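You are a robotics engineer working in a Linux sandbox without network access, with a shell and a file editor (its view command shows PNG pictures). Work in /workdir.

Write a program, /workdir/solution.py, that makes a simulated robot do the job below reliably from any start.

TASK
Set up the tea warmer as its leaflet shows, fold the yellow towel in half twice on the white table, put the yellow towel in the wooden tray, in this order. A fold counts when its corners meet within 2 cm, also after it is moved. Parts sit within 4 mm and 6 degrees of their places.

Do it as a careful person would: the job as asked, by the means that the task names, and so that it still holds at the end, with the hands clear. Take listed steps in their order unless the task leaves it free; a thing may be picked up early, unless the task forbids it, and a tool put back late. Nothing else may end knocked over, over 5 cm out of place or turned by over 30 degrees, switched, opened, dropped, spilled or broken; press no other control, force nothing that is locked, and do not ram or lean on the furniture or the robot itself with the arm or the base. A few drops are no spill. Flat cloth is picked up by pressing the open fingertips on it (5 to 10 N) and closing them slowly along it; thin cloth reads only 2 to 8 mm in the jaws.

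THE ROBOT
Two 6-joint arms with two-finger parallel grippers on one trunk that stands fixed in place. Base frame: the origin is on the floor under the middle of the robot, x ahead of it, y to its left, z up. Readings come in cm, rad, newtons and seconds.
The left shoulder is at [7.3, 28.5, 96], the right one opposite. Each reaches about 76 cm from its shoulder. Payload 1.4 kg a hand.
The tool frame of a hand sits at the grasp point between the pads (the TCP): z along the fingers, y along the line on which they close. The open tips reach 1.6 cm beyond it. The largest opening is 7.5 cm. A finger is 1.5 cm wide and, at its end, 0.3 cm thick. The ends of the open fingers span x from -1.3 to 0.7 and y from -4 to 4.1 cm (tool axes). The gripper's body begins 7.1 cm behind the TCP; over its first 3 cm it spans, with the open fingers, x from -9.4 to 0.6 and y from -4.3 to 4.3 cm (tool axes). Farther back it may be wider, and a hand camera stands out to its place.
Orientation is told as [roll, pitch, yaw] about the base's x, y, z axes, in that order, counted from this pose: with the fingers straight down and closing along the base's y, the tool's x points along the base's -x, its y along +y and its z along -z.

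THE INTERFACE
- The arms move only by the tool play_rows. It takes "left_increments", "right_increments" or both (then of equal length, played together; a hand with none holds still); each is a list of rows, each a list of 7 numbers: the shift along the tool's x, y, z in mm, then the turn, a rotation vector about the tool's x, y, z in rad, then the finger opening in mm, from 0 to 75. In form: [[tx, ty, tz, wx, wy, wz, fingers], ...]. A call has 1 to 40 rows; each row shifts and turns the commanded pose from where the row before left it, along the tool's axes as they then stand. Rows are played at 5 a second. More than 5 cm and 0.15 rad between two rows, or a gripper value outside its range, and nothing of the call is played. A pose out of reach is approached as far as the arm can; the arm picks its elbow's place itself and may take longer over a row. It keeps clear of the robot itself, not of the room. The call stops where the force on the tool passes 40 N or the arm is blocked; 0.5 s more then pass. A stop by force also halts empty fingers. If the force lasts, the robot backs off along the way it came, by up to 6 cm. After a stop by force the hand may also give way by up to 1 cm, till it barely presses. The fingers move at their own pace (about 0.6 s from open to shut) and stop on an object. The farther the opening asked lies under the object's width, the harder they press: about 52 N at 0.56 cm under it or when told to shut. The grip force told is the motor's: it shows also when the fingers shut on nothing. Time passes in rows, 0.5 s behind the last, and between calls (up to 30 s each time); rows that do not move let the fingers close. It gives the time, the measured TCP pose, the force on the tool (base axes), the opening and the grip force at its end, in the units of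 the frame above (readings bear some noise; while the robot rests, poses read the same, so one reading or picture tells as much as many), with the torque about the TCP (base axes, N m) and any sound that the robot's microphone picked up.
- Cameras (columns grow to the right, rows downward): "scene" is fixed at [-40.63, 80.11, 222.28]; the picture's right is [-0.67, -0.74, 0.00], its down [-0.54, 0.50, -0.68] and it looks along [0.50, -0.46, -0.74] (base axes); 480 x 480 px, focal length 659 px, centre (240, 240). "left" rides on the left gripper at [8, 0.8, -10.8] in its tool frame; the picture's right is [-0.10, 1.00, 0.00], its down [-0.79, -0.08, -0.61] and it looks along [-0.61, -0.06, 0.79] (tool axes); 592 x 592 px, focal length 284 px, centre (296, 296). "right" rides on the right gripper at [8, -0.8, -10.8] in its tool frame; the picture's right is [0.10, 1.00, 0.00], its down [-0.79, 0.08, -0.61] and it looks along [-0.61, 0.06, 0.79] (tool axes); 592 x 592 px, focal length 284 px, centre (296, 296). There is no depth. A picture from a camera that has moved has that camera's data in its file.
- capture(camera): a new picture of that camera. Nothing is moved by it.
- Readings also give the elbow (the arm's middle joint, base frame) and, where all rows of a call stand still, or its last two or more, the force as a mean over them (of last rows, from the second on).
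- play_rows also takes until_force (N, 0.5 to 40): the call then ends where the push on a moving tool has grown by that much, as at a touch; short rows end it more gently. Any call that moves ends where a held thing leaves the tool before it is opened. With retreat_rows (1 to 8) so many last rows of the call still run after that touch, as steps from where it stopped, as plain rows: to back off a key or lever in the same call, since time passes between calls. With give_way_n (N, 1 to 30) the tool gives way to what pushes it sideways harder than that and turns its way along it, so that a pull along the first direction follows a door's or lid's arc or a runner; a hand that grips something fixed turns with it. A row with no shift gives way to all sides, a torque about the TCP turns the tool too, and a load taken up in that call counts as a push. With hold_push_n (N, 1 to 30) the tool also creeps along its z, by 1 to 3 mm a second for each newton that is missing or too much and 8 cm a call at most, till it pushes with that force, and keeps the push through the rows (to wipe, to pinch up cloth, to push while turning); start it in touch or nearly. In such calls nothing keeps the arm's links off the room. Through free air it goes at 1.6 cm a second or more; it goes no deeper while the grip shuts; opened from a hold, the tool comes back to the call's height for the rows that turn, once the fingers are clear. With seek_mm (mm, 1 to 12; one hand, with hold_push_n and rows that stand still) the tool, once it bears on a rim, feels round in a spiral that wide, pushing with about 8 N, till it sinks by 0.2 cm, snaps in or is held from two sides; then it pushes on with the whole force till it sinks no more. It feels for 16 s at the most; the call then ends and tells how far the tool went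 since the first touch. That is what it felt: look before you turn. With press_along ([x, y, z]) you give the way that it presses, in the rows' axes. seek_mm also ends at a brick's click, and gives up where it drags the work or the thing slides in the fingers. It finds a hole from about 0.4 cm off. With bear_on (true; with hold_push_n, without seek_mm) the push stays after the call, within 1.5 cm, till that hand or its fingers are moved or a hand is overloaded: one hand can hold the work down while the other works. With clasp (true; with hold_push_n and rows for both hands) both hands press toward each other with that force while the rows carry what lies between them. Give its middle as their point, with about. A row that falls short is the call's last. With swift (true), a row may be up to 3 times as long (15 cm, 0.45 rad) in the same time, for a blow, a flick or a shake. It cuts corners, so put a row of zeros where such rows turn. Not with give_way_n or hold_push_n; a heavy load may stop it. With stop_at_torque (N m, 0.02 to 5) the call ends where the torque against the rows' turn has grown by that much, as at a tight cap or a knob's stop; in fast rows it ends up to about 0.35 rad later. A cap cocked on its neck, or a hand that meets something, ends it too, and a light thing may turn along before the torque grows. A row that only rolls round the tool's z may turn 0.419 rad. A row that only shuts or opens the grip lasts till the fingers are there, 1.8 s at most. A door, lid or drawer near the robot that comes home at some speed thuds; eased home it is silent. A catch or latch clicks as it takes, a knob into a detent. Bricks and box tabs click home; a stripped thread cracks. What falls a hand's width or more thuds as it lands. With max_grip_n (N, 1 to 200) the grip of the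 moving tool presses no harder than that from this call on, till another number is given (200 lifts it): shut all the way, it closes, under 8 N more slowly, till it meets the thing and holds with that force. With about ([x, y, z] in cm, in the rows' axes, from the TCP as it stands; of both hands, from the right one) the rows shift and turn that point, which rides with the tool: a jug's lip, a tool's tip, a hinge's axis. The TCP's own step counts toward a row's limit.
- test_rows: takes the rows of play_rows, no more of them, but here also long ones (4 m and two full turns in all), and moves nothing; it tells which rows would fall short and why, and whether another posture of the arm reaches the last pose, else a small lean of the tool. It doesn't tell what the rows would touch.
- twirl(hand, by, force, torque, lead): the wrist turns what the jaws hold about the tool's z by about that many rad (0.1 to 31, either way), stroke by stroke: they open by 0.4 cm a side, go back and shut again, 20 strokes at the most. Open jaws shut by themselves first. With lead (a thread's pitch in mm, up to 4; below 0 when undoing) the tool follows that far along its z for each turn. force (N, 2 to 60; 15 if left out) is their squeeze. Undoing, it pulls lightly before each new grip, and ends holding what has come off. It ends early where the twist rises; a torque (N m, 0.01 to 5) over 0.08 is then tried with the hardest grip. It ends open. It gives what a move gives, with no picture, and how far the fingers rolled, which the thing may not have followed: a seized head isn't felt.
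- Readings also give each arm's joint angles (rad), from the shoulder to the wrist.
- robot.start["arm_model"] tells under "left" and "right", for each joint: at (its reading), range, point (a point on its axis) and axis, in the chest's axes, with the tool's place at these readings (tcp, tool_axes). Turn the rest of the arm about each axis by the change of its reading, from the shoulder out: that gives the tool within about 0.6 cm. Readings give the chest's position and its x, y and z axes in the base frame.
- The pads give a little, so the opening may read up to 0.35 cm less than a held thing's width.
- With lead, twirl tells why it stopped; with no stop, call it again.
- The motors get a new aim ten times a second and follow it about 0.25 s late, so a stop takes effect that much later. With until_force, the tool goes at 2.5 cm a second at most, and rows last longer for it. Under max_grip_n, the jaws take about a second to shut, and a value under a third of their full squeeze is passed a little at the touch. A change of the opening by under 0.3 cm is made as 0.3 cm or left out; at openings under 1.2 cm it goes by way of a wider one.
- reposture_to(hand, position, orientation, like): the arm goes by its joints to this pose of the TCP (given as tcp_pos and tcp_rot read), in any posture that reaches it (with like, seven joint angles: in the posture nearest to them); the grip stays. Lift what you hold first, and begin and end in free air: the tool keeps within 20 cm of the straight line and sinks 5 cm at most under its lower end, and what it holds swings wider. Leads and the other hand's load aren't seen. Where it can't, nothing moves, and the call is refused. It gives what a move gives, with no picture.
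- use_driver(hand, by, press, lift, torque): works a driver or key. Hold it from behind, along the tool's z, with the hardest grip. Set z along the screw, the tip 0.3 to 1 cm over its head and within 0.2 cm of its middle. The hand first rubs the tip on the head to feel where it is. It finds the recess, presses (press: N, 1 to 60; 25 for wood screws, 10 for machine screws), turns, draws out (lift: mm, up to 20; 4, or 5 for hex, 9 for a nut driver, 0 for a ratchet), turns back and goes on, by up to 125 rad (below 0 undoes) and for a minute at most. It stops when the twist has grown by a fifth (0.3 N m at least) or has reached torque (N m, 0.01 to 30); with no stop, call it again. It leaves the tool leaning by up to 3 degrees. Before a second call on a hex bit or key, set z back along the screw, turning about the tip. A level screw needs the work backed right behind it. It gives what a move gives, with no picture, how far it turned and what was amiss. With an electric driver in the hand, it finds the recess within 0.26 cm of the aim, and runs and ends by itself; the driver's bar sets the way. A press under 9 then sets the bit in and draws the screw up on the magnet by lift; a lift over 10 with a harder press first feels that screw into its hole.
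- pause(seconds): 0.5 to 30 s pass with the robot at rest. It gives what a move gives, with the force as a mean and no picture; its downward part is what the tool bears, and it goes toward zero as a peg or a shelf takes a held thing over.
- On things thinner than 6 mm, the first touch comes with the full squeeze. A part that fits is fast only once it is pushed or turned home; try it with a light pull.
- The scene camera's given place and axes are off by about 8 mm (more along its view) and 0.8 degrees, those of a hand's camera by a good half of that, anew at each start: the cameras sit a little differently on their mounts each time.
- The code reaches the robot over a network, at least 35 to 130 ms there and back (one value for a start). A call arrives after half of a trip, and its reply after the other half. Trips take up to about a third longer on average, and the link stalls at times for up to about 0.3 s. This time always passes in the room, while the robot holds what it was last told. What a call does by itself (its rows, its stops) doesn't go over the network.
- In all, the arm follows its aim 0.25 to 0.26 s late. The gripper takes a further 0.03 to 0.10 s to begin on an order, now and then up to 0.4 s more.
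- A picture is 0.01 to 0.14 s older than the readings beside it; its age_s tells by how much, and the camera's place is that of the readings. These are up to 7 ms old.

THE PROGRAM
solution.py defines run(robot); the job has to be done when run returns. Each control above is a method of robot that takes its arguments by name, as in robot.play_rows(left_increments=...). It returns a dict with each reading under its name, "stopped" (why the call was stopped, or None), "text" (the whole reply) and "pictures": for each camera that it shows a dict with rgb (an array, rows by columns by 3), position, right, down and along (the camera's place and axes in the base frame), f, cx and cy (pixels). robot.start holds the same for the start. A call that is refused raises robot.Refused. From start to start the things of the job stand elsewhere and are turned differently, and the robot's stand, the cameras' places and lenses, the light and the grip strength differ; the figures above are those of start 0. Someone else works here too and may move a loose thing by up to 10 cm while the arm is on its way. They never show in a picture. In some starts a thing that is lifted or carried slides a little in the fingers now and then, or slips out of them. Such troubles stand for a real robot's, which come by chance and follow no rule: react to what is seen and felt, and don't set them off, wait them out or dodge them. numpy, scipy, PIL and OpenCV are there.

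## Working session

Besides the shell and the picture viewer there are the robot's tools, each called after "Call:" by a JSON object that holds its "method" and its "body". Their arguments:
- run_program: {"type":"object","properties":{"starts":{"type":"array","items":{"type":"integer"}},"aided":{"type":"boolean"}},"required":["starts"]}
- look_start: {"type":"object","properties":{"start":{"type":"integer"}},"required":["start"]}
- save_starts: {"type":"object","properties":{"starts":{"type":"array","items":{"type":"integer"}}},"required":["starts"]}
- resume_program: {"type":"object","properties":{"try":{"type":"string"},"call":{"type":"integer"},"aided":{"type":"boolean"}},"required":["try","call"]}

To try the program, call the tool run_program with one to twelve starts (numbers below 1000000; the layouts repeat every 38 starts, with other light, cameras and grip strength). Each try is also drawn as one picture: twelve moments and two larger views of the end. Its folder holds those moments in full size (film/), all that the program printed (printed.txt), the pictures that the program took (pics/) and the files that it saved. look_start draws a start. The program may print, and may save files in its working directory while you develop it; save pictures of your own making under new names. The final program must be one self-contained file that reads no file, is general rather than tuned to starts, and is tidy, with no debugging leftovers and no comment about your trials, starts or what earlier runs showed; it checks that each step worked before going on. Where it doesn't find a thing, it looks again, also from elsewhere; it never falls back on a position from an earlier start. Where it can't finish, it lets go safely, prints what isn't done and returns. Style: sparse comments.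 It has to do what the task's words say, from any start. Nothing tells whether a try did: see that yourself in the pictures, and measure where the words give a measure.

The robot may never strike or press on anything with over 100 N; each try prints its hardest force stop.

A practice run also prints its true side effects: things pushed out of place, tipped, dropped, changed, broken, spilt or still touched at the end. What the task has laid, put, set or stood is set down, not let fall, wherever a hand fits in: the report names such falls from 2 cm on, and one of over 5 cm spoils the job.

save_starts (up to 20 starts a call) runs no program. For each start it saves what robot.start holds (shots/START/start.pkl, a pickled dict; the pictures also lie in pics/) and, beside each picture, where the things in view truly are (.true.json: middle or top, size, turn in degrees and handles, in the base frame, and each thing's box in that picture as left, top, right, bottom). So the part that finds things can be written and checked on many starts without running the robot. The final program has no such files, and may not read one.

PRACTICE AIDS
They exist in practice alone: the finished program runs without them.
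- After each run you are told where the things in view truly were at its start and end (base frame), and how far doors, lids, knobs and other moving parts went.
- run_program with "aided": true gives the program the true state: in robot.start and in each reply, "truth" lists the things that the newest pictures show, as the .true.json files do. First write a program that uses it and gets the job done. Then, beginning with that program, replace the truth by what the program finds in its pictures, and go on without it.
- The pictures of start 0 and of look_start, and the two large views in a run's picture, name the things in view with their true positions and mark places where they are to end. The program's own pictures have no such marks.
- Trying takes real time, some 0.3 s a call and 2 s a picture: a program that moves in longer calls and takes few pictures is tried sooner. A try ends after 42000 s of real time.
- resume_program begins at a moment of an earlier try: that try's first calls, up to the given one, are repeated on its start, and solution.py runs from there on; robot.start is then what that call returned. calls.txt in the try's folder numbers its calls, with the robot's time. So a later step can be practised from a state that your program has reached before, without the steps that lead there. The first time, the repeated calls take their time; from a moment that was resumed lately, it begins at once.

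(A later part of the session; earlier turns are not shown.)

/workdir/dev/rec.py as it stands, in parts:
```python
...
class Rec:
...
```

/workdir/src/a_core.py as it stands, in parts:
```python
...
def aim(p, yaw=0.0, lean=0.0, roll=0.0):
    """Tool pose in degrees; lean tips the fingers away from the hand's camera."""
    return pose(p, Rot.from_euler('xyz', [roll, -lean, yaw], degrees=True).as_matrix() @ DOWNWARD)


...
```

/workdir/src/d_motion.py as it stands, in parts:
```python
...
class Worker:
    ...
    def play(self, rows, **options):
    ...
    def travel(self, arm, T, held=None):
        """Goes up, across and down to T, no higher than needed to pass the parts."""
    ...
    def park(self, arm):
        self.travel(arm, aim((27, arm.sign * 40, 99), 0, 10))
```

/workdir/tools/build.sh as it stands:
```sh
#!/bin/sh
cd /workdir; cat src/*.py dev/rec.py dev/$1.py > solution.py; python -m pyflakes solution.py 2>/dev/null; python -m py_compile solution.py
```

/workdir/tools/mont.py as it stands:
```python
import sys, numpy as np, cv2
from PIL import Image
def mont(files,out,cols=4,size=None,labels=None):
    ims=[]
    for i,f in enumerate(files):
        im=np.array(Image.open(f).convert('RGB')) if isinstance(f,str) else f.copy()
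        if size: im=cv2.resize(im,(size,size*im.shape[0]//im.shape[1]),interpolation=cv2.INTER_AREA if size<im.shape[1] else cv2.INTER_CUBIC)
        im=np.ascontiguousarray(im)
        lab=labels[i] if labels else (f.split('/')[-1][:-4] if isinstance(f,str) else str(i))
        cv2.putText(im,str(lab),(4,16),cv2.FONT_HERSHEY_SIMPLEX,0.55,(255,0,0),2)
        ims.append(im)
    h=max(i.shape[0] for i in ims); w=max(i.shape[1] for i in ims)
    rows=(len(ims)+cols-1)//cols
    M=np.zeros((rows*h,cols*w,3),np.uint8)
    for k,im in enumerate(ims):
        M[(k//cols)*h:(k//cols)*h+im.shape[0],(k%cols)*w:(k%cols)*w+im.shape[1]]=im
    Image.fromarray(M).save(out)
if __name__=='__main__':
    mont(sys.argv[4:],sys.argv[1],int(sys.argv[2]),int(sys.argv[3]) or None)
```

```bash
cd /workdir/runs/009_start8; grep -v "capture" dev.txt | cut -c1-190 | sed -n '151,215p'; ls ov_* | tr '\n' ' '
```

```text
   travel right [ 55.59 -51.58  93.77] 0 height 93.8 miss [ 0.15 -0.04 -0.41]
     met warme:0.88/111 grate:0.95/86 teapo:0.90/240 teali:1.00/13 infus:0.92/134  
   study teapot -178.6 180.0 0.46
   plan teapot 3.84 [-20.   23.7  30. ]
  #105 t107 r n6 [ 59.06 -52.06  89.43] [ -3. -29. -16.] F [3.1, -1.7, 0.7] w 7.49 0.0    2.4s
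   travel right [ 58.98 -51.5   89.78] -20 height 94.2 miss [-0.25  0.12  0.19]
     met teapo:0.83/252 infus:0.83/130  
  #107 t108 r n4 [ 58.88 -51.78  85.73] [ -3. -29. -16.] F [1.2, -1.1, 0.0] w 7.49 0.1    1.0s
  #108 t109 r n1 [ 58.83 -51.84  85.74] [ -3. -29. -16.] F [1.2, -0.4, 0.0] w 7.49 0.1    0.6s
     met teapo:0.75/285 infus:0.80/127  
  #110 t111 r n3 [ 58.89 -52.01  84.4 ] [ -3. -29. -16.] F [0.2, 0.1, 0.1] w 7.49 0.1    0.9s
  #111 t111 r n1 [ 58.56 -51.79  83.51] [ -3. -29. -16.] F [-0.8, 0.5, -0.6] w 7.49 0.1    0.6s
  #112 t112 r n1 [ 58.89 -51.94  83.52] [ -3. -29. -16.] F [2.1, -0.6, 0.1] w 7.49 0.1    0.6s
  #113 t113 r n1 [ 58.67 -51.85  83.59] [ -3. -28. -16.] F [-1.2, 0.0, 0.3] w 7.49 0.1    0.6s
     met teapo:0.73/297 infus:0.89/113  
  #115 t114 r n1 [ 58.84 -51.99  83.73] [ -3. -29. -16.] F [0.7, -0.4, -0.1] w 7.49 0.1    0.6s
  #116 t115 r n1 [ 58.71 -51.86  83.6 ] [ -3. -29. -16.] F [1.6, -1.4, -0.2] w 7.49 0.1    0.6s
  #117 t116 r n1 [ 58.75 -51.84  83.65] [ -3. -29. -16.] F [0.7, 0.4, -0.4] w 7.49 0.0    0.6s
  #118 t116 r n1 [ 58.74 -51.91  83.58] [ -3. -29. -16.] F [1.7, -0.1, 0.6] w 7.49 0.1    0.6s
   at grip [0.01 0.   0.11]
  #119 t118 r n3 [ 58.76 -51.93  84.12] [ -3. -29. -16.] F [0.5, -0.2, 0.2] w 6.37 49.1 {'max_grip_n': 45}   1.5s
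   gripped 6.37
     met teapo:0.70/297 infus:0.90/114  
  #121 t119 r n4 [ 57.57 -51.55  84.7 ] [ -3. -26. -16.] F [-2.6, 2.0, -4.0] w 6.37 48.7    1.8s
     met teapo:0.73/300 infus:0.84/144  
  #123 t122 r n13 [ 59.17 -38.5   93.26] [ -5. -31.  10.] F [0.3, -0.2, 0.8] w 0.0 27.9  stopped in row 9 (right hand): the held thing left the tool; the commanded pose is now the measured o
   travel right [ 58.64 -29.12  91.55] 22 height 91.6 miss [-0.55  8.88 -1.82]
     met warme:0.77/164 grate:0.87/170 teali:1.00/20 lost ['teapot', 'infuser']
   LOST infuser
  #125 t125 r n10 [ 58.73 -29.74  90.32] [ -4. -29.  25.] F [-0.4, -0.6, 0.2] w 0.0 28.8    2.5s
  #126 t126 r n1 [ 58.84 -29.53  90.3 ] [ -3. -29.  25.] F [-1.2, 0.2, 0.6] w 0.0 28.5    0.6s
     met warme:0.90/59 grate:0.69/16 lost ['teapot']
   hover [ 0.03 -0.01  0.97 -0.16  0.27]
  #128 t127 r n1 [ 58.73 -29.54  89.55] [ -3. -29.  25.] F [0.4, 0.1, 0.6] w 0.0 28.7    0.8s
  #129 t128 r n1 [ 58.78 -29.47  89.46] [ -3. -29.  25.] F [-1.2, 0.2, 0.4] w 0.0 28.7    0.6s
  #130 t128 r n1 [ 58.81 -29.46  89.84] [ -3. -29.  26.] F [3.1, -0.7, 1.0] w 0.0 28.7    0.6s
  #131 t129 r n1 [ 58.78 -29.44  89.67] [ -3. -29.  26.] F [1.6, -0.6, 0.7] w 0.0 29.0    0.6s
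     met warme:0.83/60 grate:0.69/13 lost ['teapot']
   hover [-0.02  0.03  0.32  0.18  0.1 ]
   drop 0.0
  #133 t131 r n2 [ 58.62 -29.42  89.16] [ -3. -29.  25.] F [-2.1, 0.2, -1.5] w 0.0 28.7 {'until_force': 7}   1.1s
     met warme:0.88/58 grate:0.55/11 lost ['teapot']
   down [-0.21  0.09 -0.17 -0.18  0.21] None
  #135 t133 r n2 [ 58.65 -29.37  89.23] [ -3. -29.  25.] F [-0.7, -0.6, -0.8] w 7.14 0.1    1.1s
     met warme:0.83/58 grate:0.46/13 lost ['teapot']
   released [-0.21  0.09  0.   -0.13  0.  ]
  #137 t135 r n4 [ 58.81 -29.45  93.13] [ -3. -29.  25.] F [-1.3, 0.1, -1.1] w 7.14 0.0    1.2s
     met warme:1.00/21 lost ['teapot']
   PLACED teapot [-0.21  0.09 -0.   -0.09  0.  ]
== step ginger
  #139 t137 r n8 [ 36.39 -36.48  98.86] [ -1. -13.   3.] F [1.0, -0.5, -0.1] w 7.14 0.1    1.7s
   travel right [ 36. -36.  99.] 0 height 99.0 miss [-0.23 -0.04 -0.17]
     met warme:0.96/47 lid:0.97/65 ball:1.00/30 ginge:0.84/19 lost ['teapot']
     cand infuser [ 38.2 -53.   74. ] 0.45 {'warmer': 0.96, 'teapot': 0.16, 'tealight': 1.0, 'ball': 1.0, 'ginger': 0.75, 'infuser': 0.31}
  #141 t140 r n5 [ 27.73 -42.62  96.56] [-1. -3. -7.] F [1.6, -0.5, 1.5] w 7.14 0.2    1.6s
   travel right [ 28. -42.  97.] -10 height 99.3 miss [0.35 0.12 0.08]
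     met warme:1.00/8 lid:0.95/22 ball:1.00/26 ginge:0.88/16  
  #143 t142 r n7 [ 30.24 -22.34  96.1 ] [-1. -6. 18.] F [1.1, -0.1, 0.6] w 7.14 0.1    1.5s
   travel right [ 30. -22.  96.] 15 height 96.9 miss [ 0.1  -0.11 -0.42]
     met warme:1.00/20 ball:1.00/26 ginge:0.95/19 lost ['teapot']
  #145 t145 r n8 [ 43.98 -46.82  95.11] [ -3. -24. -16.] F [-1.0, 0.1, 0.5] w 7.14 0.1    1.8s
   travel right [ 44. -46.  96.] -20 height 96.6 miss [-0.15  0.27  0.52]
     met warme:0.97/92 grate:0.83/6 lid:1.00/82 teali:1.00/7 lost ['teapot']
     cand infuser [ 39.8 -53.8  74. ] 0.47 {'warmer': 0.97, 'grate': 0.91, 'teapot': 0.11, 'tealight': 1.0, 'infuser': 0.34}
  #147 t148 r n7 [ 26.67 -57.97  95.77] [ -1.  -4. -22.] F [-0.8, -0.2, -0.2] w 7.14 0.0    1.6s
ov_003.jpg ov_005.jpg ov_007.jpg ov_009.jpg ov_011.jpg ov_013.jpg ov_016.jpg ov_021.jpg ov_026.jpg ov_028.jpg ov_030.jpg ov_034.jpg ov_039.jpg ov_044.jpg ov_049.jpg ov_055.jpg ov_057.jpg ov_059.jpg ov_061.jpg ov_064.jpg ov_067.jpg ov_070.jpg ov_072.jpg ov_074.jpg ov_077.jpg ov_082.jpg ov_087.jpg ov_092.jpg ov_098.jpg ov_100.jpg ov_102.jpg ov_104.jpg ov_106.jpg ov_109.jpg ov_114.jpg ov_120.jpg ov_122.jpg ov_124.jpg ov_127.jpg ov_132.jpg ov_134.jpg ov_136.jpg ov_138.jpg ov_140.jpg ov_142.jpg ov_144.jpg ov_146.jpg ov_148.jpg ov_150.jpg ov_152.jpg ov_154.jpg ov_156.jpg ov_158.jpg ov_160.jpg ov_162.jpg ov_164.jpg ov_166.jpg ov_168.jpg ov_170.jpg ov_172.jpg ov_174.jpg ov_176.jpg ov_178.jpg 
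```

```bash
cd /workdir/runs/009_start8; python /workdir/tools/mont.py /workdir/view/m.png 3 0 ov_021.jpg ov_049.jpg ov_092.jpg ov_104.jpg ov_114.jpg ov_120.jpg ov_122.jpg ov_124.jpg ov_146.jpg
```

```text
(no output)
```

View /workdir/view/m.png

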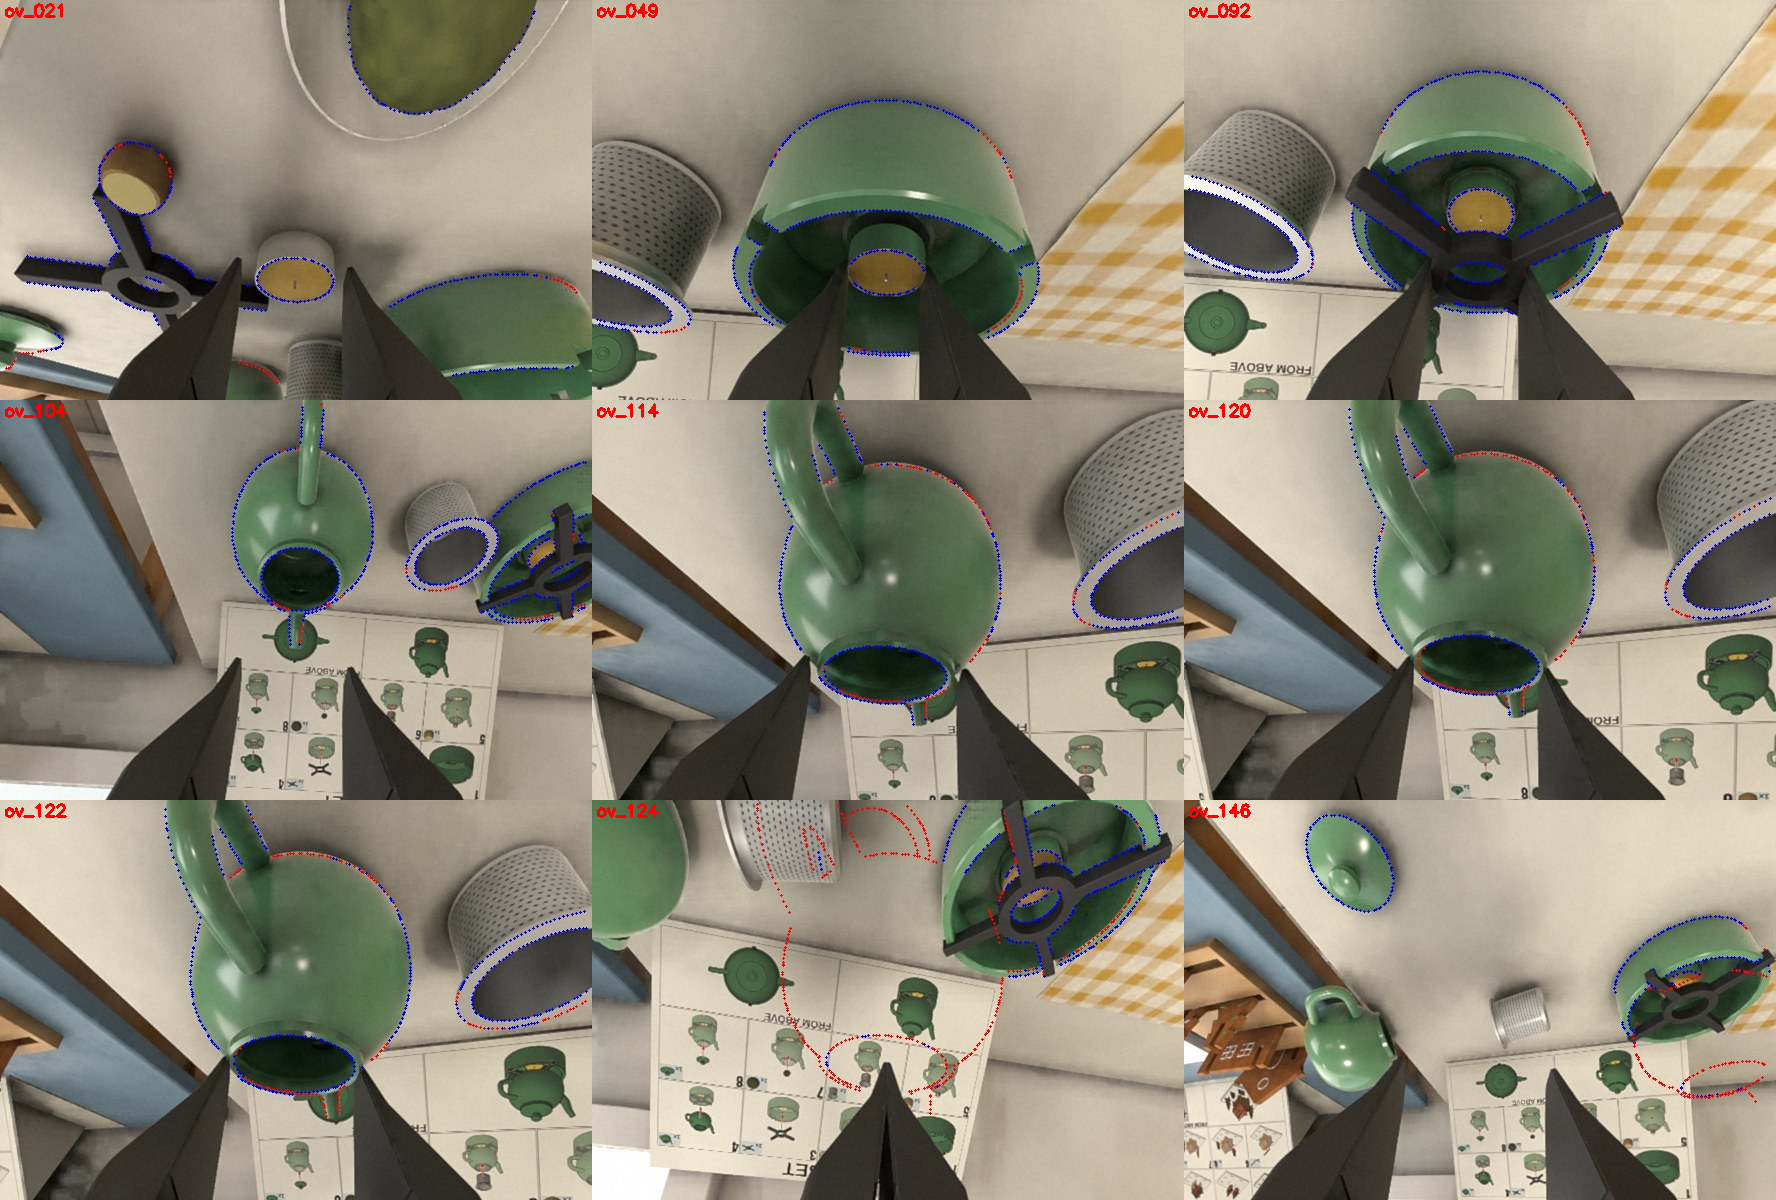

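```bash
cd /workdir; sed -n '1,6p;100,112p' runs/009_start8/calls.txt | cut -c1-200; wc -l runs/009_start8/calls.txt
cat > dev/x3.py <<'E'
def run(robot):
    robot = Rec(robot); w = Worker(robot); a = w.right; w.park(w.left); data = []
    def step(ds, tag):
        R = a.reading[:3, :3]
        w.play({a: [[*map(float, R.T @ np.array(d) * 10), 0, 0, 0, 75.] for d in ds]})
        data.append((tag, np.sum(ds, 0), a.reading[:3, 3].copy(), a.force.copy(), a.q.copy()))
    for P in ([58, -30, 88], [36, -45, 86]):
        w.travel(a, aim(P, 0, 20)); step([[0, 0, 0]], 'start')
        step([[0, 0, 0]] * 5, 'still'); step([[0, 0, 0]] * 10, 'still')
        for ax in np.eye(3):
            for s in (1, -1):
                for i in range(6): step([ax * s * .1], 'step')
        rng = np.random.default_rng(0)
        for i in range(8):
            d = rng.normal(size=3) * .2; step([d, 0 * d, 0 * d, 0 * d, 0 * d], 'wait')
        for i in range(8):
            d = rng.normal(size=3) * .2; amp = [.0] + [s * m for m in (.5, .35, .2, .1) for s in (1, 1, -1, -1)] + [0, 0]
            step([d] + [np.array([1, .7, 1]) * x for x in np.diff(amp)], 'dither')
        for i in range(8):
            d = rng.normal(size=3) * .2; step([d + [0, 0, 1.2], [0, 0, 0], [0, 0, 0]] + [[0, 0, -.3]] * 4, 'down')
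    pickle.dump(data, open('data.pkl', 'wb'))
E
tools/build.sh x3
```

```text
1 3.9 s play_rows
2 5.5 s play_rows
3 5.5 s capture
4 11.1 s play_rows
5 11.1 s capture
6 13.8 s play_rows
100 98.9 s capture
101 100.7 s play_rows
102 100.8 s capture
103 103.2 s play_rows
104 103.2 s capture
105 106.8 s play_rows
106 106.9 s capture
107 108.4 s play_rows
108 109.2 s play_rows
109 109.3 s capture
110 110.6 s play_rows
111 111.4 s play_rows
112 112.2 s play_rows
178 runs/009_start8/calls.txt
```

Call:
{"method": "run_program", "body": {"starts": [8], "aided": true}}

```text
start 8: the program ran to its end; ended at 202 s after 129 calls; force stops 0; side effects: none; picture: runs/010_start8/film.png
truly, at the start (base frame, cm): green tea warmer middle [59.0, -29.5, 76.5], turned -45.0 degrees; tealight middle [46.9, -35.2, 74.8], turned -94.0 degrees; cross grate middle [44.0, -43.0, 74.6], turned -45.0 degrees; green teapot middle [59.1, -52.1, 78.4], turned -179.0 degrees; ginger piece middle [39.8, -36.9, 74.8], turned -99.0 degrees; steel infuser middle [58.0, -40.5, 77.0], turned -90.0 degrees; blooming tea ball middle [40.7, -27.6, 76.0], turned -101.0 degrees; green teapot lid middle [41.6, -58.0, 75.9], turned -88.0 degrees; yellow towel middle [56.5, -2.1, 74.1], its own corners [[40.4, 16.2, 74.2], [41.6, -20.0, 74.3], [71.7, -19.9, 74.1], [70.5, 16.4, 74.1]], 100% lying open; white table top [61.5, -13.0, 74.0], turned -90.0 degrees; towel tray top [57.9, 28.1, 74.5], turned 2.0 degrees; little dish middle [40.7, -27.6, 74.6], turned -101.0 degrees; wooden tray middle [57.9, 28.1, 75.2], turned 2.0 degrees
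truly, at the end (base frame, cm): green tea warmer middle [59.0, -29.5, 76.5], turned -45.0 degrees; tealight middle [46.9, -35.2, 74.8], turned -94.0 degrees; cross grate middle [44.0, -43.0, 74.6], turned -45.0 degrees; green teapot middle [59.1, -52.1, 78.4], turned -179.0 degrees; ginger piece middle [39.8, -36.9, 74.8], turned -99.0 degrees; steel infuser middle [58.0, -40.5, 77.0], turned -90.0 degrees; blooming tea ball middle [40.7, -27.6, 76.0], turned -101.0 degrees; green teapot lid middle [41.6, -58.0, 75.9], turned -88.0 degrees; yellow towel middle [56.5, -2.1, 74.1], its own corners [[40.4, 16.2, 74.2], [41.6, -20.0, 74.3], [71.7, -19.9, 74.1], [70.5, 16.4, 74.1]], 100% lying open; white table top [61.5, -13.0, 74.0], turned -90.0 degrees; towel tray top [57.9, 28.1, 74.5], turned 2.0 degrees; little dish middle [40.7, -27.6, 74.6], turned -101.0 degrees; lower tree half middle [50.5, -81.1, 78.7], turned -90.0 degrees; wooden tray middle [57.9, 28.1, 75.2], turned 2.0 degrees; teapot leaflet middle [78.9, -43.0, 85.4], turned -90.0 degrees; gingerbread fence middle [45.5, -85.5, 76.9], turned -90.0 degrees
```

```bash
cd /workdir && ls && wc -l src/*.py dev/*.py && cat src/a_core.py
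```

```text
__pycache__
dev
pics
runs
shots
solution.py
src
start0
tools
view
  211 src/a_core.py
  177 src/b_shapes.py
  354 src/c_vision.py
   99 src/d_motion.py
  226 src/e_tea.py
    9 dev/a1.py
   13 dev/a2.py
   17 dev/a3.py
   29 dev/a4.py
   20 dev/f1.py
   42 dev/f2.py
  177 dev/fit0.py
   24 dev/g1.py
   34 dev/lib0.py
   48 dev/rec.py
   12 dev/t1.py
   28 dev/t2.py
   15 dev/t3.py
   21 dev/x1.py
   10 dev/x2.py
   21 dev/x3.py
   28 dev/x_simple.py
 1615 total
"""Sets up the tea warmer, folds the towel twice and lays it in the tray. Lengths are in cm."""
from collections import namedtuple

import cv2
import numpy as np
from scipy import ndimage
from scipy.interpolate import CubicSpline
from scipy.spatial import ConvexHull, cKDTree
from scipy.spatial.transform import Rotation as Rot

TABLE = 74.0  # the world frame is tied to the table top; the hand cameras find how far off the arms read it
UP = np.array([0.0, 0.0, 1.0])
DOWNWARD = np.diag([-1.0, 1.0, -1.0])
norm = np.linalg.norm


class Failed(Exception):
    pass


# ---------------------------------------------------------------- poses

def pose(p, R=np.eye(3)):
    T = np.eye(4)
    T[:3, :3], T[:3, 3] = R, p
    return T


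def turn(v):
    return Rot.from_rotvec(v).as_matrix()


def turn_of(R):
    return Rot.from_matrix(R).as_rotvec()


def apply(T, X):
    return np.asarray(X, float) @ T[:3, :3].T + T[:3, 3]


def inv(T):
    return pose(-T[:3, :3].T @ T[:3, 3], T[:3, :3].T)


def nudged(T, e):
    """T shifted by e[:3] and turned about its own origin by e[3:], in base axes."""
    return pose(T[:3, 3] + e[:3], turn(e[3:]) @ T[:3, :3])


def shifted(T, d):
    return pose(T[:3, 3] + d, T[:3, :3])


def gap(A, B):
    """The nudge that takes A to B."""
    return np.r_[B[:3, 3] - A[:3, 3], turn_of(B[:3, :3] @ A[:3, :3].T)]


def raised(T, dz):
    return shifted(T, UP * dz)


def between(A, B, step=2.5):
    g = gap(A, B)
    n = int(max(norm(g[:3]) / step, norm(g[3:]) / 0.2)) + 1
    return [nudged(A, g * (i + 1) / n) for i in range(n)]


def aim(p, yaw=0.0, lean=0.0, roll=0.0):
    """Tool pose in degrees; lean tips the fingers away from the hand's camera."""
    return pose(p, Rot.from_euler('xyz', [roll, -lean, yaw], degrees=True).as_matrix() @ DOWNWARD)


def yaw_of(T):
    return np.degrees(np.arctan2(T[1, 0], T[0, 0]))


def hand_yaw(T):
    return np.degrees(np.arctan2(-T[0, 1], T[1, 1]))


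def tilt_of(T):
    return np.degrees(np.arccos(min(1.0, T[2, 2])))


def wrap(angle, period=360.0):
    return (angle + period / 2) % period - period / 2


def heading(yaw):
    return np.array([np.cos(np.radians(yaw)), np.sin(np.radians(yaw)), 0.0])


def unit(v):
    return v / np.maximum(norm(v, axis=-1, keepdims=True), 1e-9)


# ---------------------------------------------------------------- arms

class Arm:
    """Kinematics of one arm, and a linear model of how far the tool lies from its reading."""

    MASSES = (1.0, 0.8, 0.4, 0.75)
    # Spread of: tool offset, joint offsets, joint sag per N m, base height, and what is left over at a posture.
    SPREAD = np.r_[[0.25] * 3, np.radians([1.5, 1.5, 3.0]), np.radians([1.0, 1.5, 1.5, 1.5, 1.5, 3.0]),
                   np.radians([0.01, 0.2, 0.3, 0.7, 1.5, 1.5]), 0.7, [0.1] * 3, np.radians([0.3] * 3)]

    def __init__(self, start, side):
        model = start['arm_model'][side]
        self.side = side
        self.sign = 1.0 if side == 'left' else -1.0
        self.joints = [j for j, (low, high) in enumerate(model['range']) if high > low]
        chest = pose(start['chest position'], np.array(start['chest axes']).T)
        self.at = np.array(model['at'])[self.joints]
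        self.low, self.high = np.array(model['range'])[self.joints].T
        self.axes = unit(np.array(model['axis'])[self.joints]) @ chest[:3, :3].T
        self.points = apply(chest, np.array(model['point'])[self.joints])
        self.tool = chest @ pose(model['tcp'], turn(turn_of(np.array(model['tool_axes']).T)))
        self.opening = 7.5
        self.load = 0.0
        self.errors = np.zeros(len(self.SPREAD))
        self.mount = self.white = None
        self.read(start)

    def read(self, reply):
        side = self.side
        self.q = np.array(reply[side + '_joint angles'])[self.joints]
        self.reading = pose(reply[side + '_tcp_pos'], Rot.from_euler('xyz', reply[side + '_tcp_rot']).as_matrix() @ DOWNWARD)
        self.force = np.array(reply[side + '_force'])
        self.width = reply[side + '_width']
        self.error_terms = self.sensitivity(self.q)

    @property
    def pose(self):
        return nudged(self.reading, self.error_terms @ self.errors)

    def persistence(self, q):
        """The share of the leftover error at the present posture that also holds at q."""
        return np.exp(-norm(q - self.q) / 0.5 - 0.02)

    def commands(self, poses):
        """The readings at which the tool truly has these poses."""
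        postures = self.inverse([nudged(T, -self.error_terms @ self.errors) for T in poses])[0]
        return [nudged(T, -self.sensitivity(q) @ np.r_[self.errors[:-6], self.errors[-6:] * self.persistence(q)])
                for T, q in zip(poses, postures)]

    def room(self, poses):
        return self.inverse([nudged(T, -self.error_terms @ self.errors) for T in poses])[1]

    def bearing(self, p):
        x, y = p[:2] - self.points[0, :2]
        return np.degrees(np.arctan2(y, x))

    def within_reach(self, poses):
        """The poses, leant outward as far as the arm needs."""
        poses = list(poses)
        for _ in range(8):
            short = np.flatnonzero(self.room(poses) < 0.04)
            for i in short:
                poses[i] = nudged(poses[i], np.r_[0, 0, 0, heading(self.bearing(poses[i][:3, 3]) - 90) * 0.08])
            if not len(short):
                break
        return poses

    def forward(self, q):
        n = len(q)
        R, t = np.tile(np.eye(3), (n, 1, 1)), np.zeros((n, 3))
        axes, points = np.zeros((n, 6, 3)), np.zeros((n, 6, 3))
        for j, (a, p) in enumerate(zip(self.axes, self.points)):
            axes[:, j], points[:, j] = R @ a, R @ p + t
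            R = R @ turn(np.outer(q[:, j] - self.at[j], a))
            t = points[:, j] - R @ p
        tcp = R @ self.tool[:3, 3] + t
        jacobian = np.concatenate([np.cross(axes, tcp[:, None] - points), axes], 2).transpose(0, 2, 1)
        return tcp, R @ self.tool[:3, :3], jacobian, axes, points

    def inverse(self, poses):
        """Joint angles for the poses, and the room (rad) left to the limits; negative when out of reach."""
        T = np.array(poses)
        offset = T[:, :2, 3] - self.points[0, :2]
        q = np.tile([0.0, 0.5, 1.4, 0.9, 1.57, 0.0], (len(T), 1))
        q[:, 0] = np.arctan2(offset[:, 1], offset[:, 0]) * self.axes[0, 2]
        weight = np.repeat([0.1, 1.0], 3)
        for _ in range(22):
            tcp, R, J = self.forward(q)[:3]
            e = np.c_[T[:, :3, 3] - tcp, turn_of(T[:, :3, :3] @ R.transpose(0, 2, 1))] * weight
            J = J * weight[:, None]
            Jt = J.transpose(0, 2, 1)
            step = np.linalg.solve(Jt @ J + 0.003 * np.eye(6), Jt @ e[..., None])[..., 0]
            step /= np.maximum(1.0, abs(step).max(1, keepdims=True) / 0.4)
            q = np.clip(q + step, self.low - [0, 0, -0.1, 0.5, 0, 1.2], self.high + [0, 0, 0, 0.5, 0, 1.2])
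        room = np.minimum(q - self.low - [0, 0, 0.2, 0, 0.3, 0], self.high - q - [0, 0, 0, 0, 0.3, 0]).min(1)
        return q, np.where(norm(e, axis=1) < 0.01, room, -1.0)

    def sensitivity(self, q):
        """Nudge of the true tool pose per unit of each error term."""
        tcp, R, J, axes, points = (v[0] for v in self.forward(q[None]))
        weights = zip(self.MASSES + (self.load,), (*points[2:5], points[5] + 4 * R[:, 2], tcp), (2, 3, 4, 6, 6))
        torque = sum(m * 0.098 * (axes * np.cross(UP, x - points)).sum(1) * (np.arange(6) < k) for m, x, k in weights)
        return np.c_[np.kron(np.eye(2), R), J, J * torque, np.eye(6)[:, 2], np.eye(6)]


def rows_between(start, stops, openings, counts):
    rows = []
    for stop, opening, n in zip(stops, openings, counts):
        R, step = start[:3, :3], gap(start, stop) / n
        for _ in range(n):
            rows.append([*map(float, R.T @ step[:3] * 10), *map(float, R.T @ step[3:]), float(opening * 10)])
            R = turn(step[3:]) @ R
        start = stop
    return rows
```

```bash
cd /workdir && cat src/b_shapes.py src/d_motion.py
```

```text
# ---------------------------------------------------------------- shapes

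GRAIN = 0.12
GREEN, YELLOW, DARK = np.array([[-1.6, 1.6, 0.0], [0.5, 0.5, -1.0], [-0.33, -0.34, -0.33]])
EITHER = -DARK  # a step in brightness, whichever way


def around(n):
    a = np.linspace(0, 2 * np.pi, n)
    return np.c_[np.cos(a), np.sin(a), 0 * a]


def traced(outline):
    """Points and outward normals along a counter-clockwise polyline."""
    points, normals = [], []
    for a, b in zip(np.array(outline[:-1], float), np.array(outline[1:], float)):
        n = int(norm(b - a) / GRAIN) + 2
        points.append(np.linspace(a, b, n))
        normals.append(np.tile(unit((b - a)[::-1] * [1, -1]), (n, 1)))
    return np.vstack(points), np.vstack(normals)


def lathe(profile):
    """A surface is a grid of points with a grid of normals."""
    points, normals = traced(profile)
    u = around(int(6.3 * points[:, 0].max() / GRAIN))
    return [v[:, :1, None] * u + v[:, 1:, None] * UP for v in (points, normals)]


def tube(path):
    """A round tube through points (x, z, radius)."""
    path = np.array(path, float)
    length = np.r_[0, np.cumsum(norm(np.diff(path[:, :2], axis=0), axis=1))]
    x, z, r = CubicSpline(length, path)(np.arange(0, length[-1], GRAIN)).T
    across = unit(np.c_[-np.gradient(z), 0 * x, np.gradient(x)])
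    u = around(48)
    normals = across[:, None] * u[:, :1] + u[:, 1:2] * [0, 1, 0]
    return np.c_[x, 0 * x, z][:, None] + normals * r[:, None, None], normals


def bar(yaw, start, end, half, height):
    points, normals = traced([(half, 0), (half, height), (-half, height), (-half, 0), (half, 0), (half, 0.01)])
    along = np.arange(start, end, GRAIN)[:, None, None] * heading(yaw)
    points, normals = (v[:, :1] * heading(yaw + 90) + v[:, 1:] * UP for v in (points, normals))
    return points + along, normals + 0 * along


def tray_wall(yaw, distance, half):
    points, normals = traced([(-0.6, 0), (0, 0), (0, 2.5), (-0.6, 2.5), (-0.6, 0.5)])
    along = np.arange(-half, half, GRAIN)[:, None, None] * heading(yaw + 90) + distance * heading(yaw)
    points, normals = (v[:, :1] * heading(yaw) + v[:, 1:] * UP for v in (points, normals))
    return points + along, normals + 0 * along


def ring(r, z, channel):
    """A mark is rows of point, tangent, outward direction and the colour channel that is higher inside."""
    u = around(int(6.3 * r / GRAIN))
    return np.c_[u * r + z * UP, np.cross(UP, u), u, np.tile(channel, (len(u), 1))]


def stroke(a, b, outward, channel):
    points = np.linspace(a, b, int(norm(b - a) / GRAIN) + 2)
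    return np.c_[points, np.tile(np.r_[unit(b - a), outward, channel], (len(points), 1))]


class Thing:
    """A rigid part. Its pose is that of its bottom centre, in the world or in the hand that holds it."""

    def __init__(self, name, colour, outlined, plain=(), marks=(), symmetry=0, cut=None):
        self.name, self.colour, self.outlined, self.symmetry = name, colour, outlined, symmetry
        self.cut = cut or (lambda X, margin: np.zeros(len(X), bool))
        self.marks = np.vstack([np.zeros((0, 12)), *marks])
        cloud = np.vstack([points.reshape(-1, 3) for points, _ in (*outlined, *plain)])
        self.cloud = thinned(cloud[~self.cut(cloud, 0.0)], 0.1)
        self.radius, self.height = norm(self.cloud[:, :2], axis=1).max(), self.cloud[:, 2].max()
        self.tree = cKDTree(thinned(self.cloud, 0.2))
        self.pose, self.holder = None, None

    @property
    def place(self):
        return self.pose if self.holder is None else self.holder.pose @ self.pose

    def edges(self, eye, surfaces=None):
        """Rows of point, normal across the line of sight, and colour channel (zero on an outline)."""
        rows = []
        for points, normals in self.outlined[:surfaces]:
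            facing = np.einsum('ijk,ijk->ij', normals, eye - points)
            for a, b in ((np.s_[:-1], np.s_[1:]), (np.s_[:, :-1], np.s_[:, 1:])):
                flips = facing[a] * facing[b] < 0
                w = (facing[a][flips] / (facing[a][flips] - facing[b][flips]))[:, None]
                p, n = (v[a][flips] * (1 - w) + v[b][flips] * w for v in (points, normals))
                rows.append(np.c_[p, unit(n), 0 * p][~self.cut(p, 0.3)])
        p, tangent, outward, channel = np.split(self.marks, 4, axis=1)
        n = unit(np.cross(tangent, eye - p))
        rows.append(np.c_[p, n * np.sign((n * outward).sum(1))[:, None], channel])
        return np.vstack(rows)


def thinned(cloud, size):
    return cloud[np.unique(np.round(cloud / size).astype(np.int64) @ [1, 1 << 12, 1 << 24], return_index=True)[1]]


def all_things():
    def notches(X, margin):
        glossy_side = (abs(X[:, 2] - 2.5) < 2.1) & (margin > 0)
        return glossy_side | (abs(X[:, :2]).min(1) < 0.52 + margin) & (X[:, 2] > 4.2) & (norm(X[:, :2], axis=1) > 5)

    def joints(X, margin):
        return (abs(X[:, :2]).min(1) < 0.4 + margin) & (abs(norm(X[:, :2], axis=1) - 2.4) < margin)

    def tray_corners(X, margin):
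        return (abs(X[:, :2]) > np.array([13.5, 10.5]) - 6 * margin).all(1)

    quarters = [(heading(yaw), heading(yaw + 90)) for yaw in (0, 90, 180, 270)]
    rim = ring(5.59, 5.0, DARK)
    notch_sides = [stroke(u * 5.68 + v * s * 0.52 + 5 * UP, u * 6.04 + v * s * 0.52 + 5 * UP, v * s, EITHER)
                   for u, v in quarters for s in (1, -1)]
    ball = [(1.6 * np.sin(a), 1.6 * (1 - np.cos(a))) for a in np.linspace(0, np.pi, 17)]
    things = [
        Thing('warmer', 'green', [lathe([(0, 0), (5.9, 0), (6.19, 0.25), (6.2, 4.8), (6.13, 5), (5.59, 5)])],
              [lathe([(5.59, 5), (5.59, 0.6), (2.36, 0.6), (2.36, 1), (2.11, 1), (2.11, 0.6), (0, 0.6)])],
              [rim[~notches(rim[:, :3], 0.3)], *notch_sides], 90, notches),
        Thing('grate', 'black', [lathe([(1.6, 0), (2.32, 0), (2.32, 1.15), (1.6, 1.15), (1.6, 0), (1.61, 0)]),
                                 *(bar(yaw, 2.3, 6.6, 0.385, 1.15) for yaw in (0, 90, 180, 270))], (), (), 90, joints),
        Thing('teapot', 'green',
              [lathe([(0, 0), (3.66, 0), (5.0, 1), (5.62, 2), (5.76, 3), (5.75, 4), (5.64, 5), (5.32, 6), (4.67, 7),
                      (3.56, 8), (3.15, 8.2), (3.28, 8.3), (3.28, 8.8), (2.94, 8.8)]),
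               tube([(4.9, 6.9, 0.55), (7.6, 7.1, 0.55), (8.7, 6.4, 0.55), (9.0, 5, 0.55), (8.7, 3.7, 0.55),
                     (7.9, 3.1, 0.55), (5.8, 2.4, 0.55)]),
               tube([(-5.5, 3.5, 1.02), (-7.3, 5.1, 0.8), (-8.1, 7, 0.6), (-8.95, 8.3, 0.47)])],
              [lathe([(2.94, 8.8), (2.94, 8)]), lathe([(3.5, 0.5), (0, 0.5)])], [ring(2.94, 8.8, DARK)], 360),
        Thing('lid', 'green',
              [lathe([(2.2, 0.8), (3.29, 0.8), (3.29, 1.0), (2.0, 1.85), (0.65, 2.4)]),
               lathe([(0.65, 2.4), (0.65, 2.65), (1.12, 2.95), (1.12, 3.35), (0.6, 3.8), (0, 3.8)])],
              [lathe([(0, 0), (2.2, 0), (2.2, 0.8)])]),
        Thing('tealight', 'yellow', [], [lathe([(0, 0), (1.9, 0), (1.9, 1.6), (0, 1.6)])], [ring(1.82, 1.56, YELLOW)]),
        Thing('ball', 'olive', [lathe(ball)]),
        Thing('ginger', 'yellow', [lathe([(0, 0), (0.9, 0), (1.07, 0.5), (1.06, 1.1), (0.88, 1.6), (0, 1.6)])]),
        Thing('infuser', 'grey', [],
              [lathe([(0, 0), (2.63, 0), (2.63, 5.8), (3.2, 5.8), (3.2, 6), (2.53, 6), (2.53, 0.15), (0, 0.15)])],
              [ring(2.53, 6, DARK), ring(3.19, 6, EITHER)]),
        Thing('tray', 'brown', [tray_wall(yaw, *sizes) for yaw, sizes in zip((0, 90, 180, 270), [(13.5, 10.5), (10.5, 13.5)] * 2)],
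              [(block((-13, -10, 0.5), (13, 10, 0.5), 0.15), None)], (), 180, tray_corners),
        Thing('dish', 'white', [], [lathe([(0, 0), (1.8, 0), (3.0, 1.1), (1.5, 0.4), (0, 0.4)])]),
    ]
    return {thing.name: thing for thing in things}


# One finger, in the tool frame: x, distance outward from the gripping face, z.
FINGER_OUTLINE = np.array([[0.74, 2.38, -5.2], [0.69, 0.76, -1.2], [0.68, 0.28, 1.55], [0.59, 0.01, 1.52],
                           [-0.7, -0.02, 1.26], [-4.86, 0.22, -3.5]])


def finger_cloud(step):
    rows = []
    for z in np.arange(1.55, -7.2, -step):
        far = np.interp(z, [-7.2, -3.5, 1.26, 1.55], [-8.0, -4.86, -0.7, 0.55])
        thick = np.interp(z, [-7.2, -5.2, -1.2, 1.55], [2.8, 2.38, 0.76, 0.28])
        for x in np.linspace(0.7, far, int((0.7 - far) / step) + 2):
            rows += [(x, t, z) for t in np.linspace(0, thick, int(thick / step) + 2)]
    return np.array(rows)


def block(low, high, step=0.8):
    axes = [np.linspace(a, b, int((b - a) / step) + 2) for a, b in zip(low, high)]
    grid = np.stack(np.meshgrid(*axes), -1).reshape(-1, 3)
    return grid[(np.isclose(grid, low) | np.isclose(grid, high)).any(1)]


FINGER, COARSE_FINGER = finger_cloud(0.15), finger_cloud(0.5)
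HAND_BODY = np.vstack([block((-9.4, -4.6, -10.5), (0.6, 4.6, -7.1), 1.2), block((0.6, -2.6, -14.5), (10.6, 2.6, -9.0), 1.2)])


def both_fingers(finger, opening):
    return np.vstack([(finger + [0, opening / 2, 0]) * [1, s, 1] for s in (1, -1)])


# ---------------------------------------------------------------- moving and looking

class Worker:
    def __init__(self, robot):
        self.robot = robot
        self.left, self.right = self.arms = [Arm(robot.start, side) for side in ('left', 'right')]
        self.world = World(self.arms)
        self.things = self.world.things

    def play(self, rows, **options):
        reply = self.robot.play_rows(**{arm.side + '_increments': r for arm, r in rows.items()}, **options)
        for arm in self.arms:
            before = arm.q
            arm.read(reply)
            if arm in rows:
                self.world.arm_moved(arm, before)
        return reply['stopped']

    def follow(self, paths, speed=4.0, **options):
        """Moves each arm through its list of poses, all in step. Gives the reason if the move was stopped."""
        paths = {arm: arm.commands(path) for arm, path in paths.items()}
        lengths = [[max(norm(g[:3]) / speed, norm(g[3:]) / min(0.12, 0.05 * speed)) for g in map(gap, [arm.reading] + path, path)]
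                   for arm, path in paths.items()]
        counts = np.max(lengths, axis=0).astype(int) + 1
        rows = {arm: rows_between(arm.reading, path, [arm.opening] * len(path), counts) for arm, path in paths.items()}
        for first in range(0, counts.sum(), 40):
            stopped = self.play({arm: r[first:first + 40] for arm, r in rows.items()}, **options)
            if stopped:
                return stopped
        return None

    def move(self, arm, T, speed=2.0, **options):
        return self.follow({arm: [T]}, speed, **options)

    def settle(self, arm, T, tolerance=0.08, speed=2.0):
        for _ in range(4):
            self.move(arm, T, speed)
            miss = gap(arm.pose, T)
            if norm(miss[:3]) < tolerance and norm(miss[3:]) < 0.1 * tolerance:
                return

    def jaws(self, arm, *openings, **options):
        arm.opening = openings[-1]
        return self.play({arm: [[0, 0, 0, 0, 0, 0, float(10 * w)] for w in openings]}, **options)

    def travel(self, arm, T, held=None):
        """Goes up, across and down to T, no higher than needed to pass the parts."""
        start, opening = arm.pose, max(arm.opening, arm.width)
        for height in max(start[2, 3], T[2, 3]) + np.arange(0, 24, 1.5):
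            over = [raised(start, height - start[2, 3]), raised(T, height - T[2, 3])]
            across = arm.within_reach(over[:1] + between(*over))
            if self.world.clearance(across, opening, held=held).min() > 1.0:
                break
        path = across[:1] + across[2:-1:2] + across[-1:] + [T]
        stopped = self.follow({arm: path}, 2.5 if held else 4.9)
        log('   travel', arm.side, T[:3, 3], round(hand_yaw(T)), 'height', round(height, 1), 'miss', gap(arm.pose, T)[:3])
        return stopped

    def picture(self, arm):
        view = View(self.robot.capture(camera=arm.side)['pictures'][arm.side], arm.white)
        arm.white = view.white
        if arm.mount is None:
            mount, quality = camera_mount(view, arm.reading, arm.width)
            log('   mount', arm.side, mount[:3, 3], quality)
            arm.mount = mount
        view.pose = arm.pose @ arm.mount
        return view

    def look(self, arm, *watched):
        """Fits all known parts in a new picture. Watched parts may have shifted a little."""
        world, view = self.world, self.picture(arm)
        for thing in watched:
            free = thing.holder is not None
            world.loosen(thing, (0.15, 0.15, 0.1 * free) + (0.015 * free * (thing.name != 'ball'),) * 2 + (0.015 * bool(thing.symmetry),))
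        before = world.snapshot()
        view.met = world.fit(view, arm, world.known())
        view.edges_before = view.edges
        view.lost = [thing for thing, share in view.met.items() if share < 0.4]
        if view.lost:
            world.restore(before)
            view.met = world.fit(view, arm, [thing for thing in world.known() if thing not in view.lost])
        debug_look(self, arm, view)
        return view

    def viewpoint(self, arm, target, distance=24.0, yaw=0.0):
        """A pose from which the hand's camera sees the target clear of the fingers."""
        ahead = apply(arm.mount, distance * unit(np.array([0.0, -0.5, 1.0])))
        choices = [(y, lean) for y in range(-75, 76, 15) for lean in range(0, 46, 5)]
        poses = [aim(target - aim(0, y, lean)[:3, :3] @ ahead, y, lean) for y, lean in choices]
        cost = np.array([abs(y - yaw) / 4 + abs(lean - 5) for y, lean in choices], float)
        cost += 1000 * (arm.room(poses) < 0.05) + 500 * (np.array(poses)[:, 0, 3] < 22)
        order = np.argsort(cost)[:30]
        cost[order] += 300 * (self.world.clearance([poses[i] for i in order], 7.5) < 1.5)
        return poses[order[cost[order].argmin()]]

    def park(self, arm):
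        self.travel(arm, aim((27, arm.sign * 40, 99), 0, 10))
```

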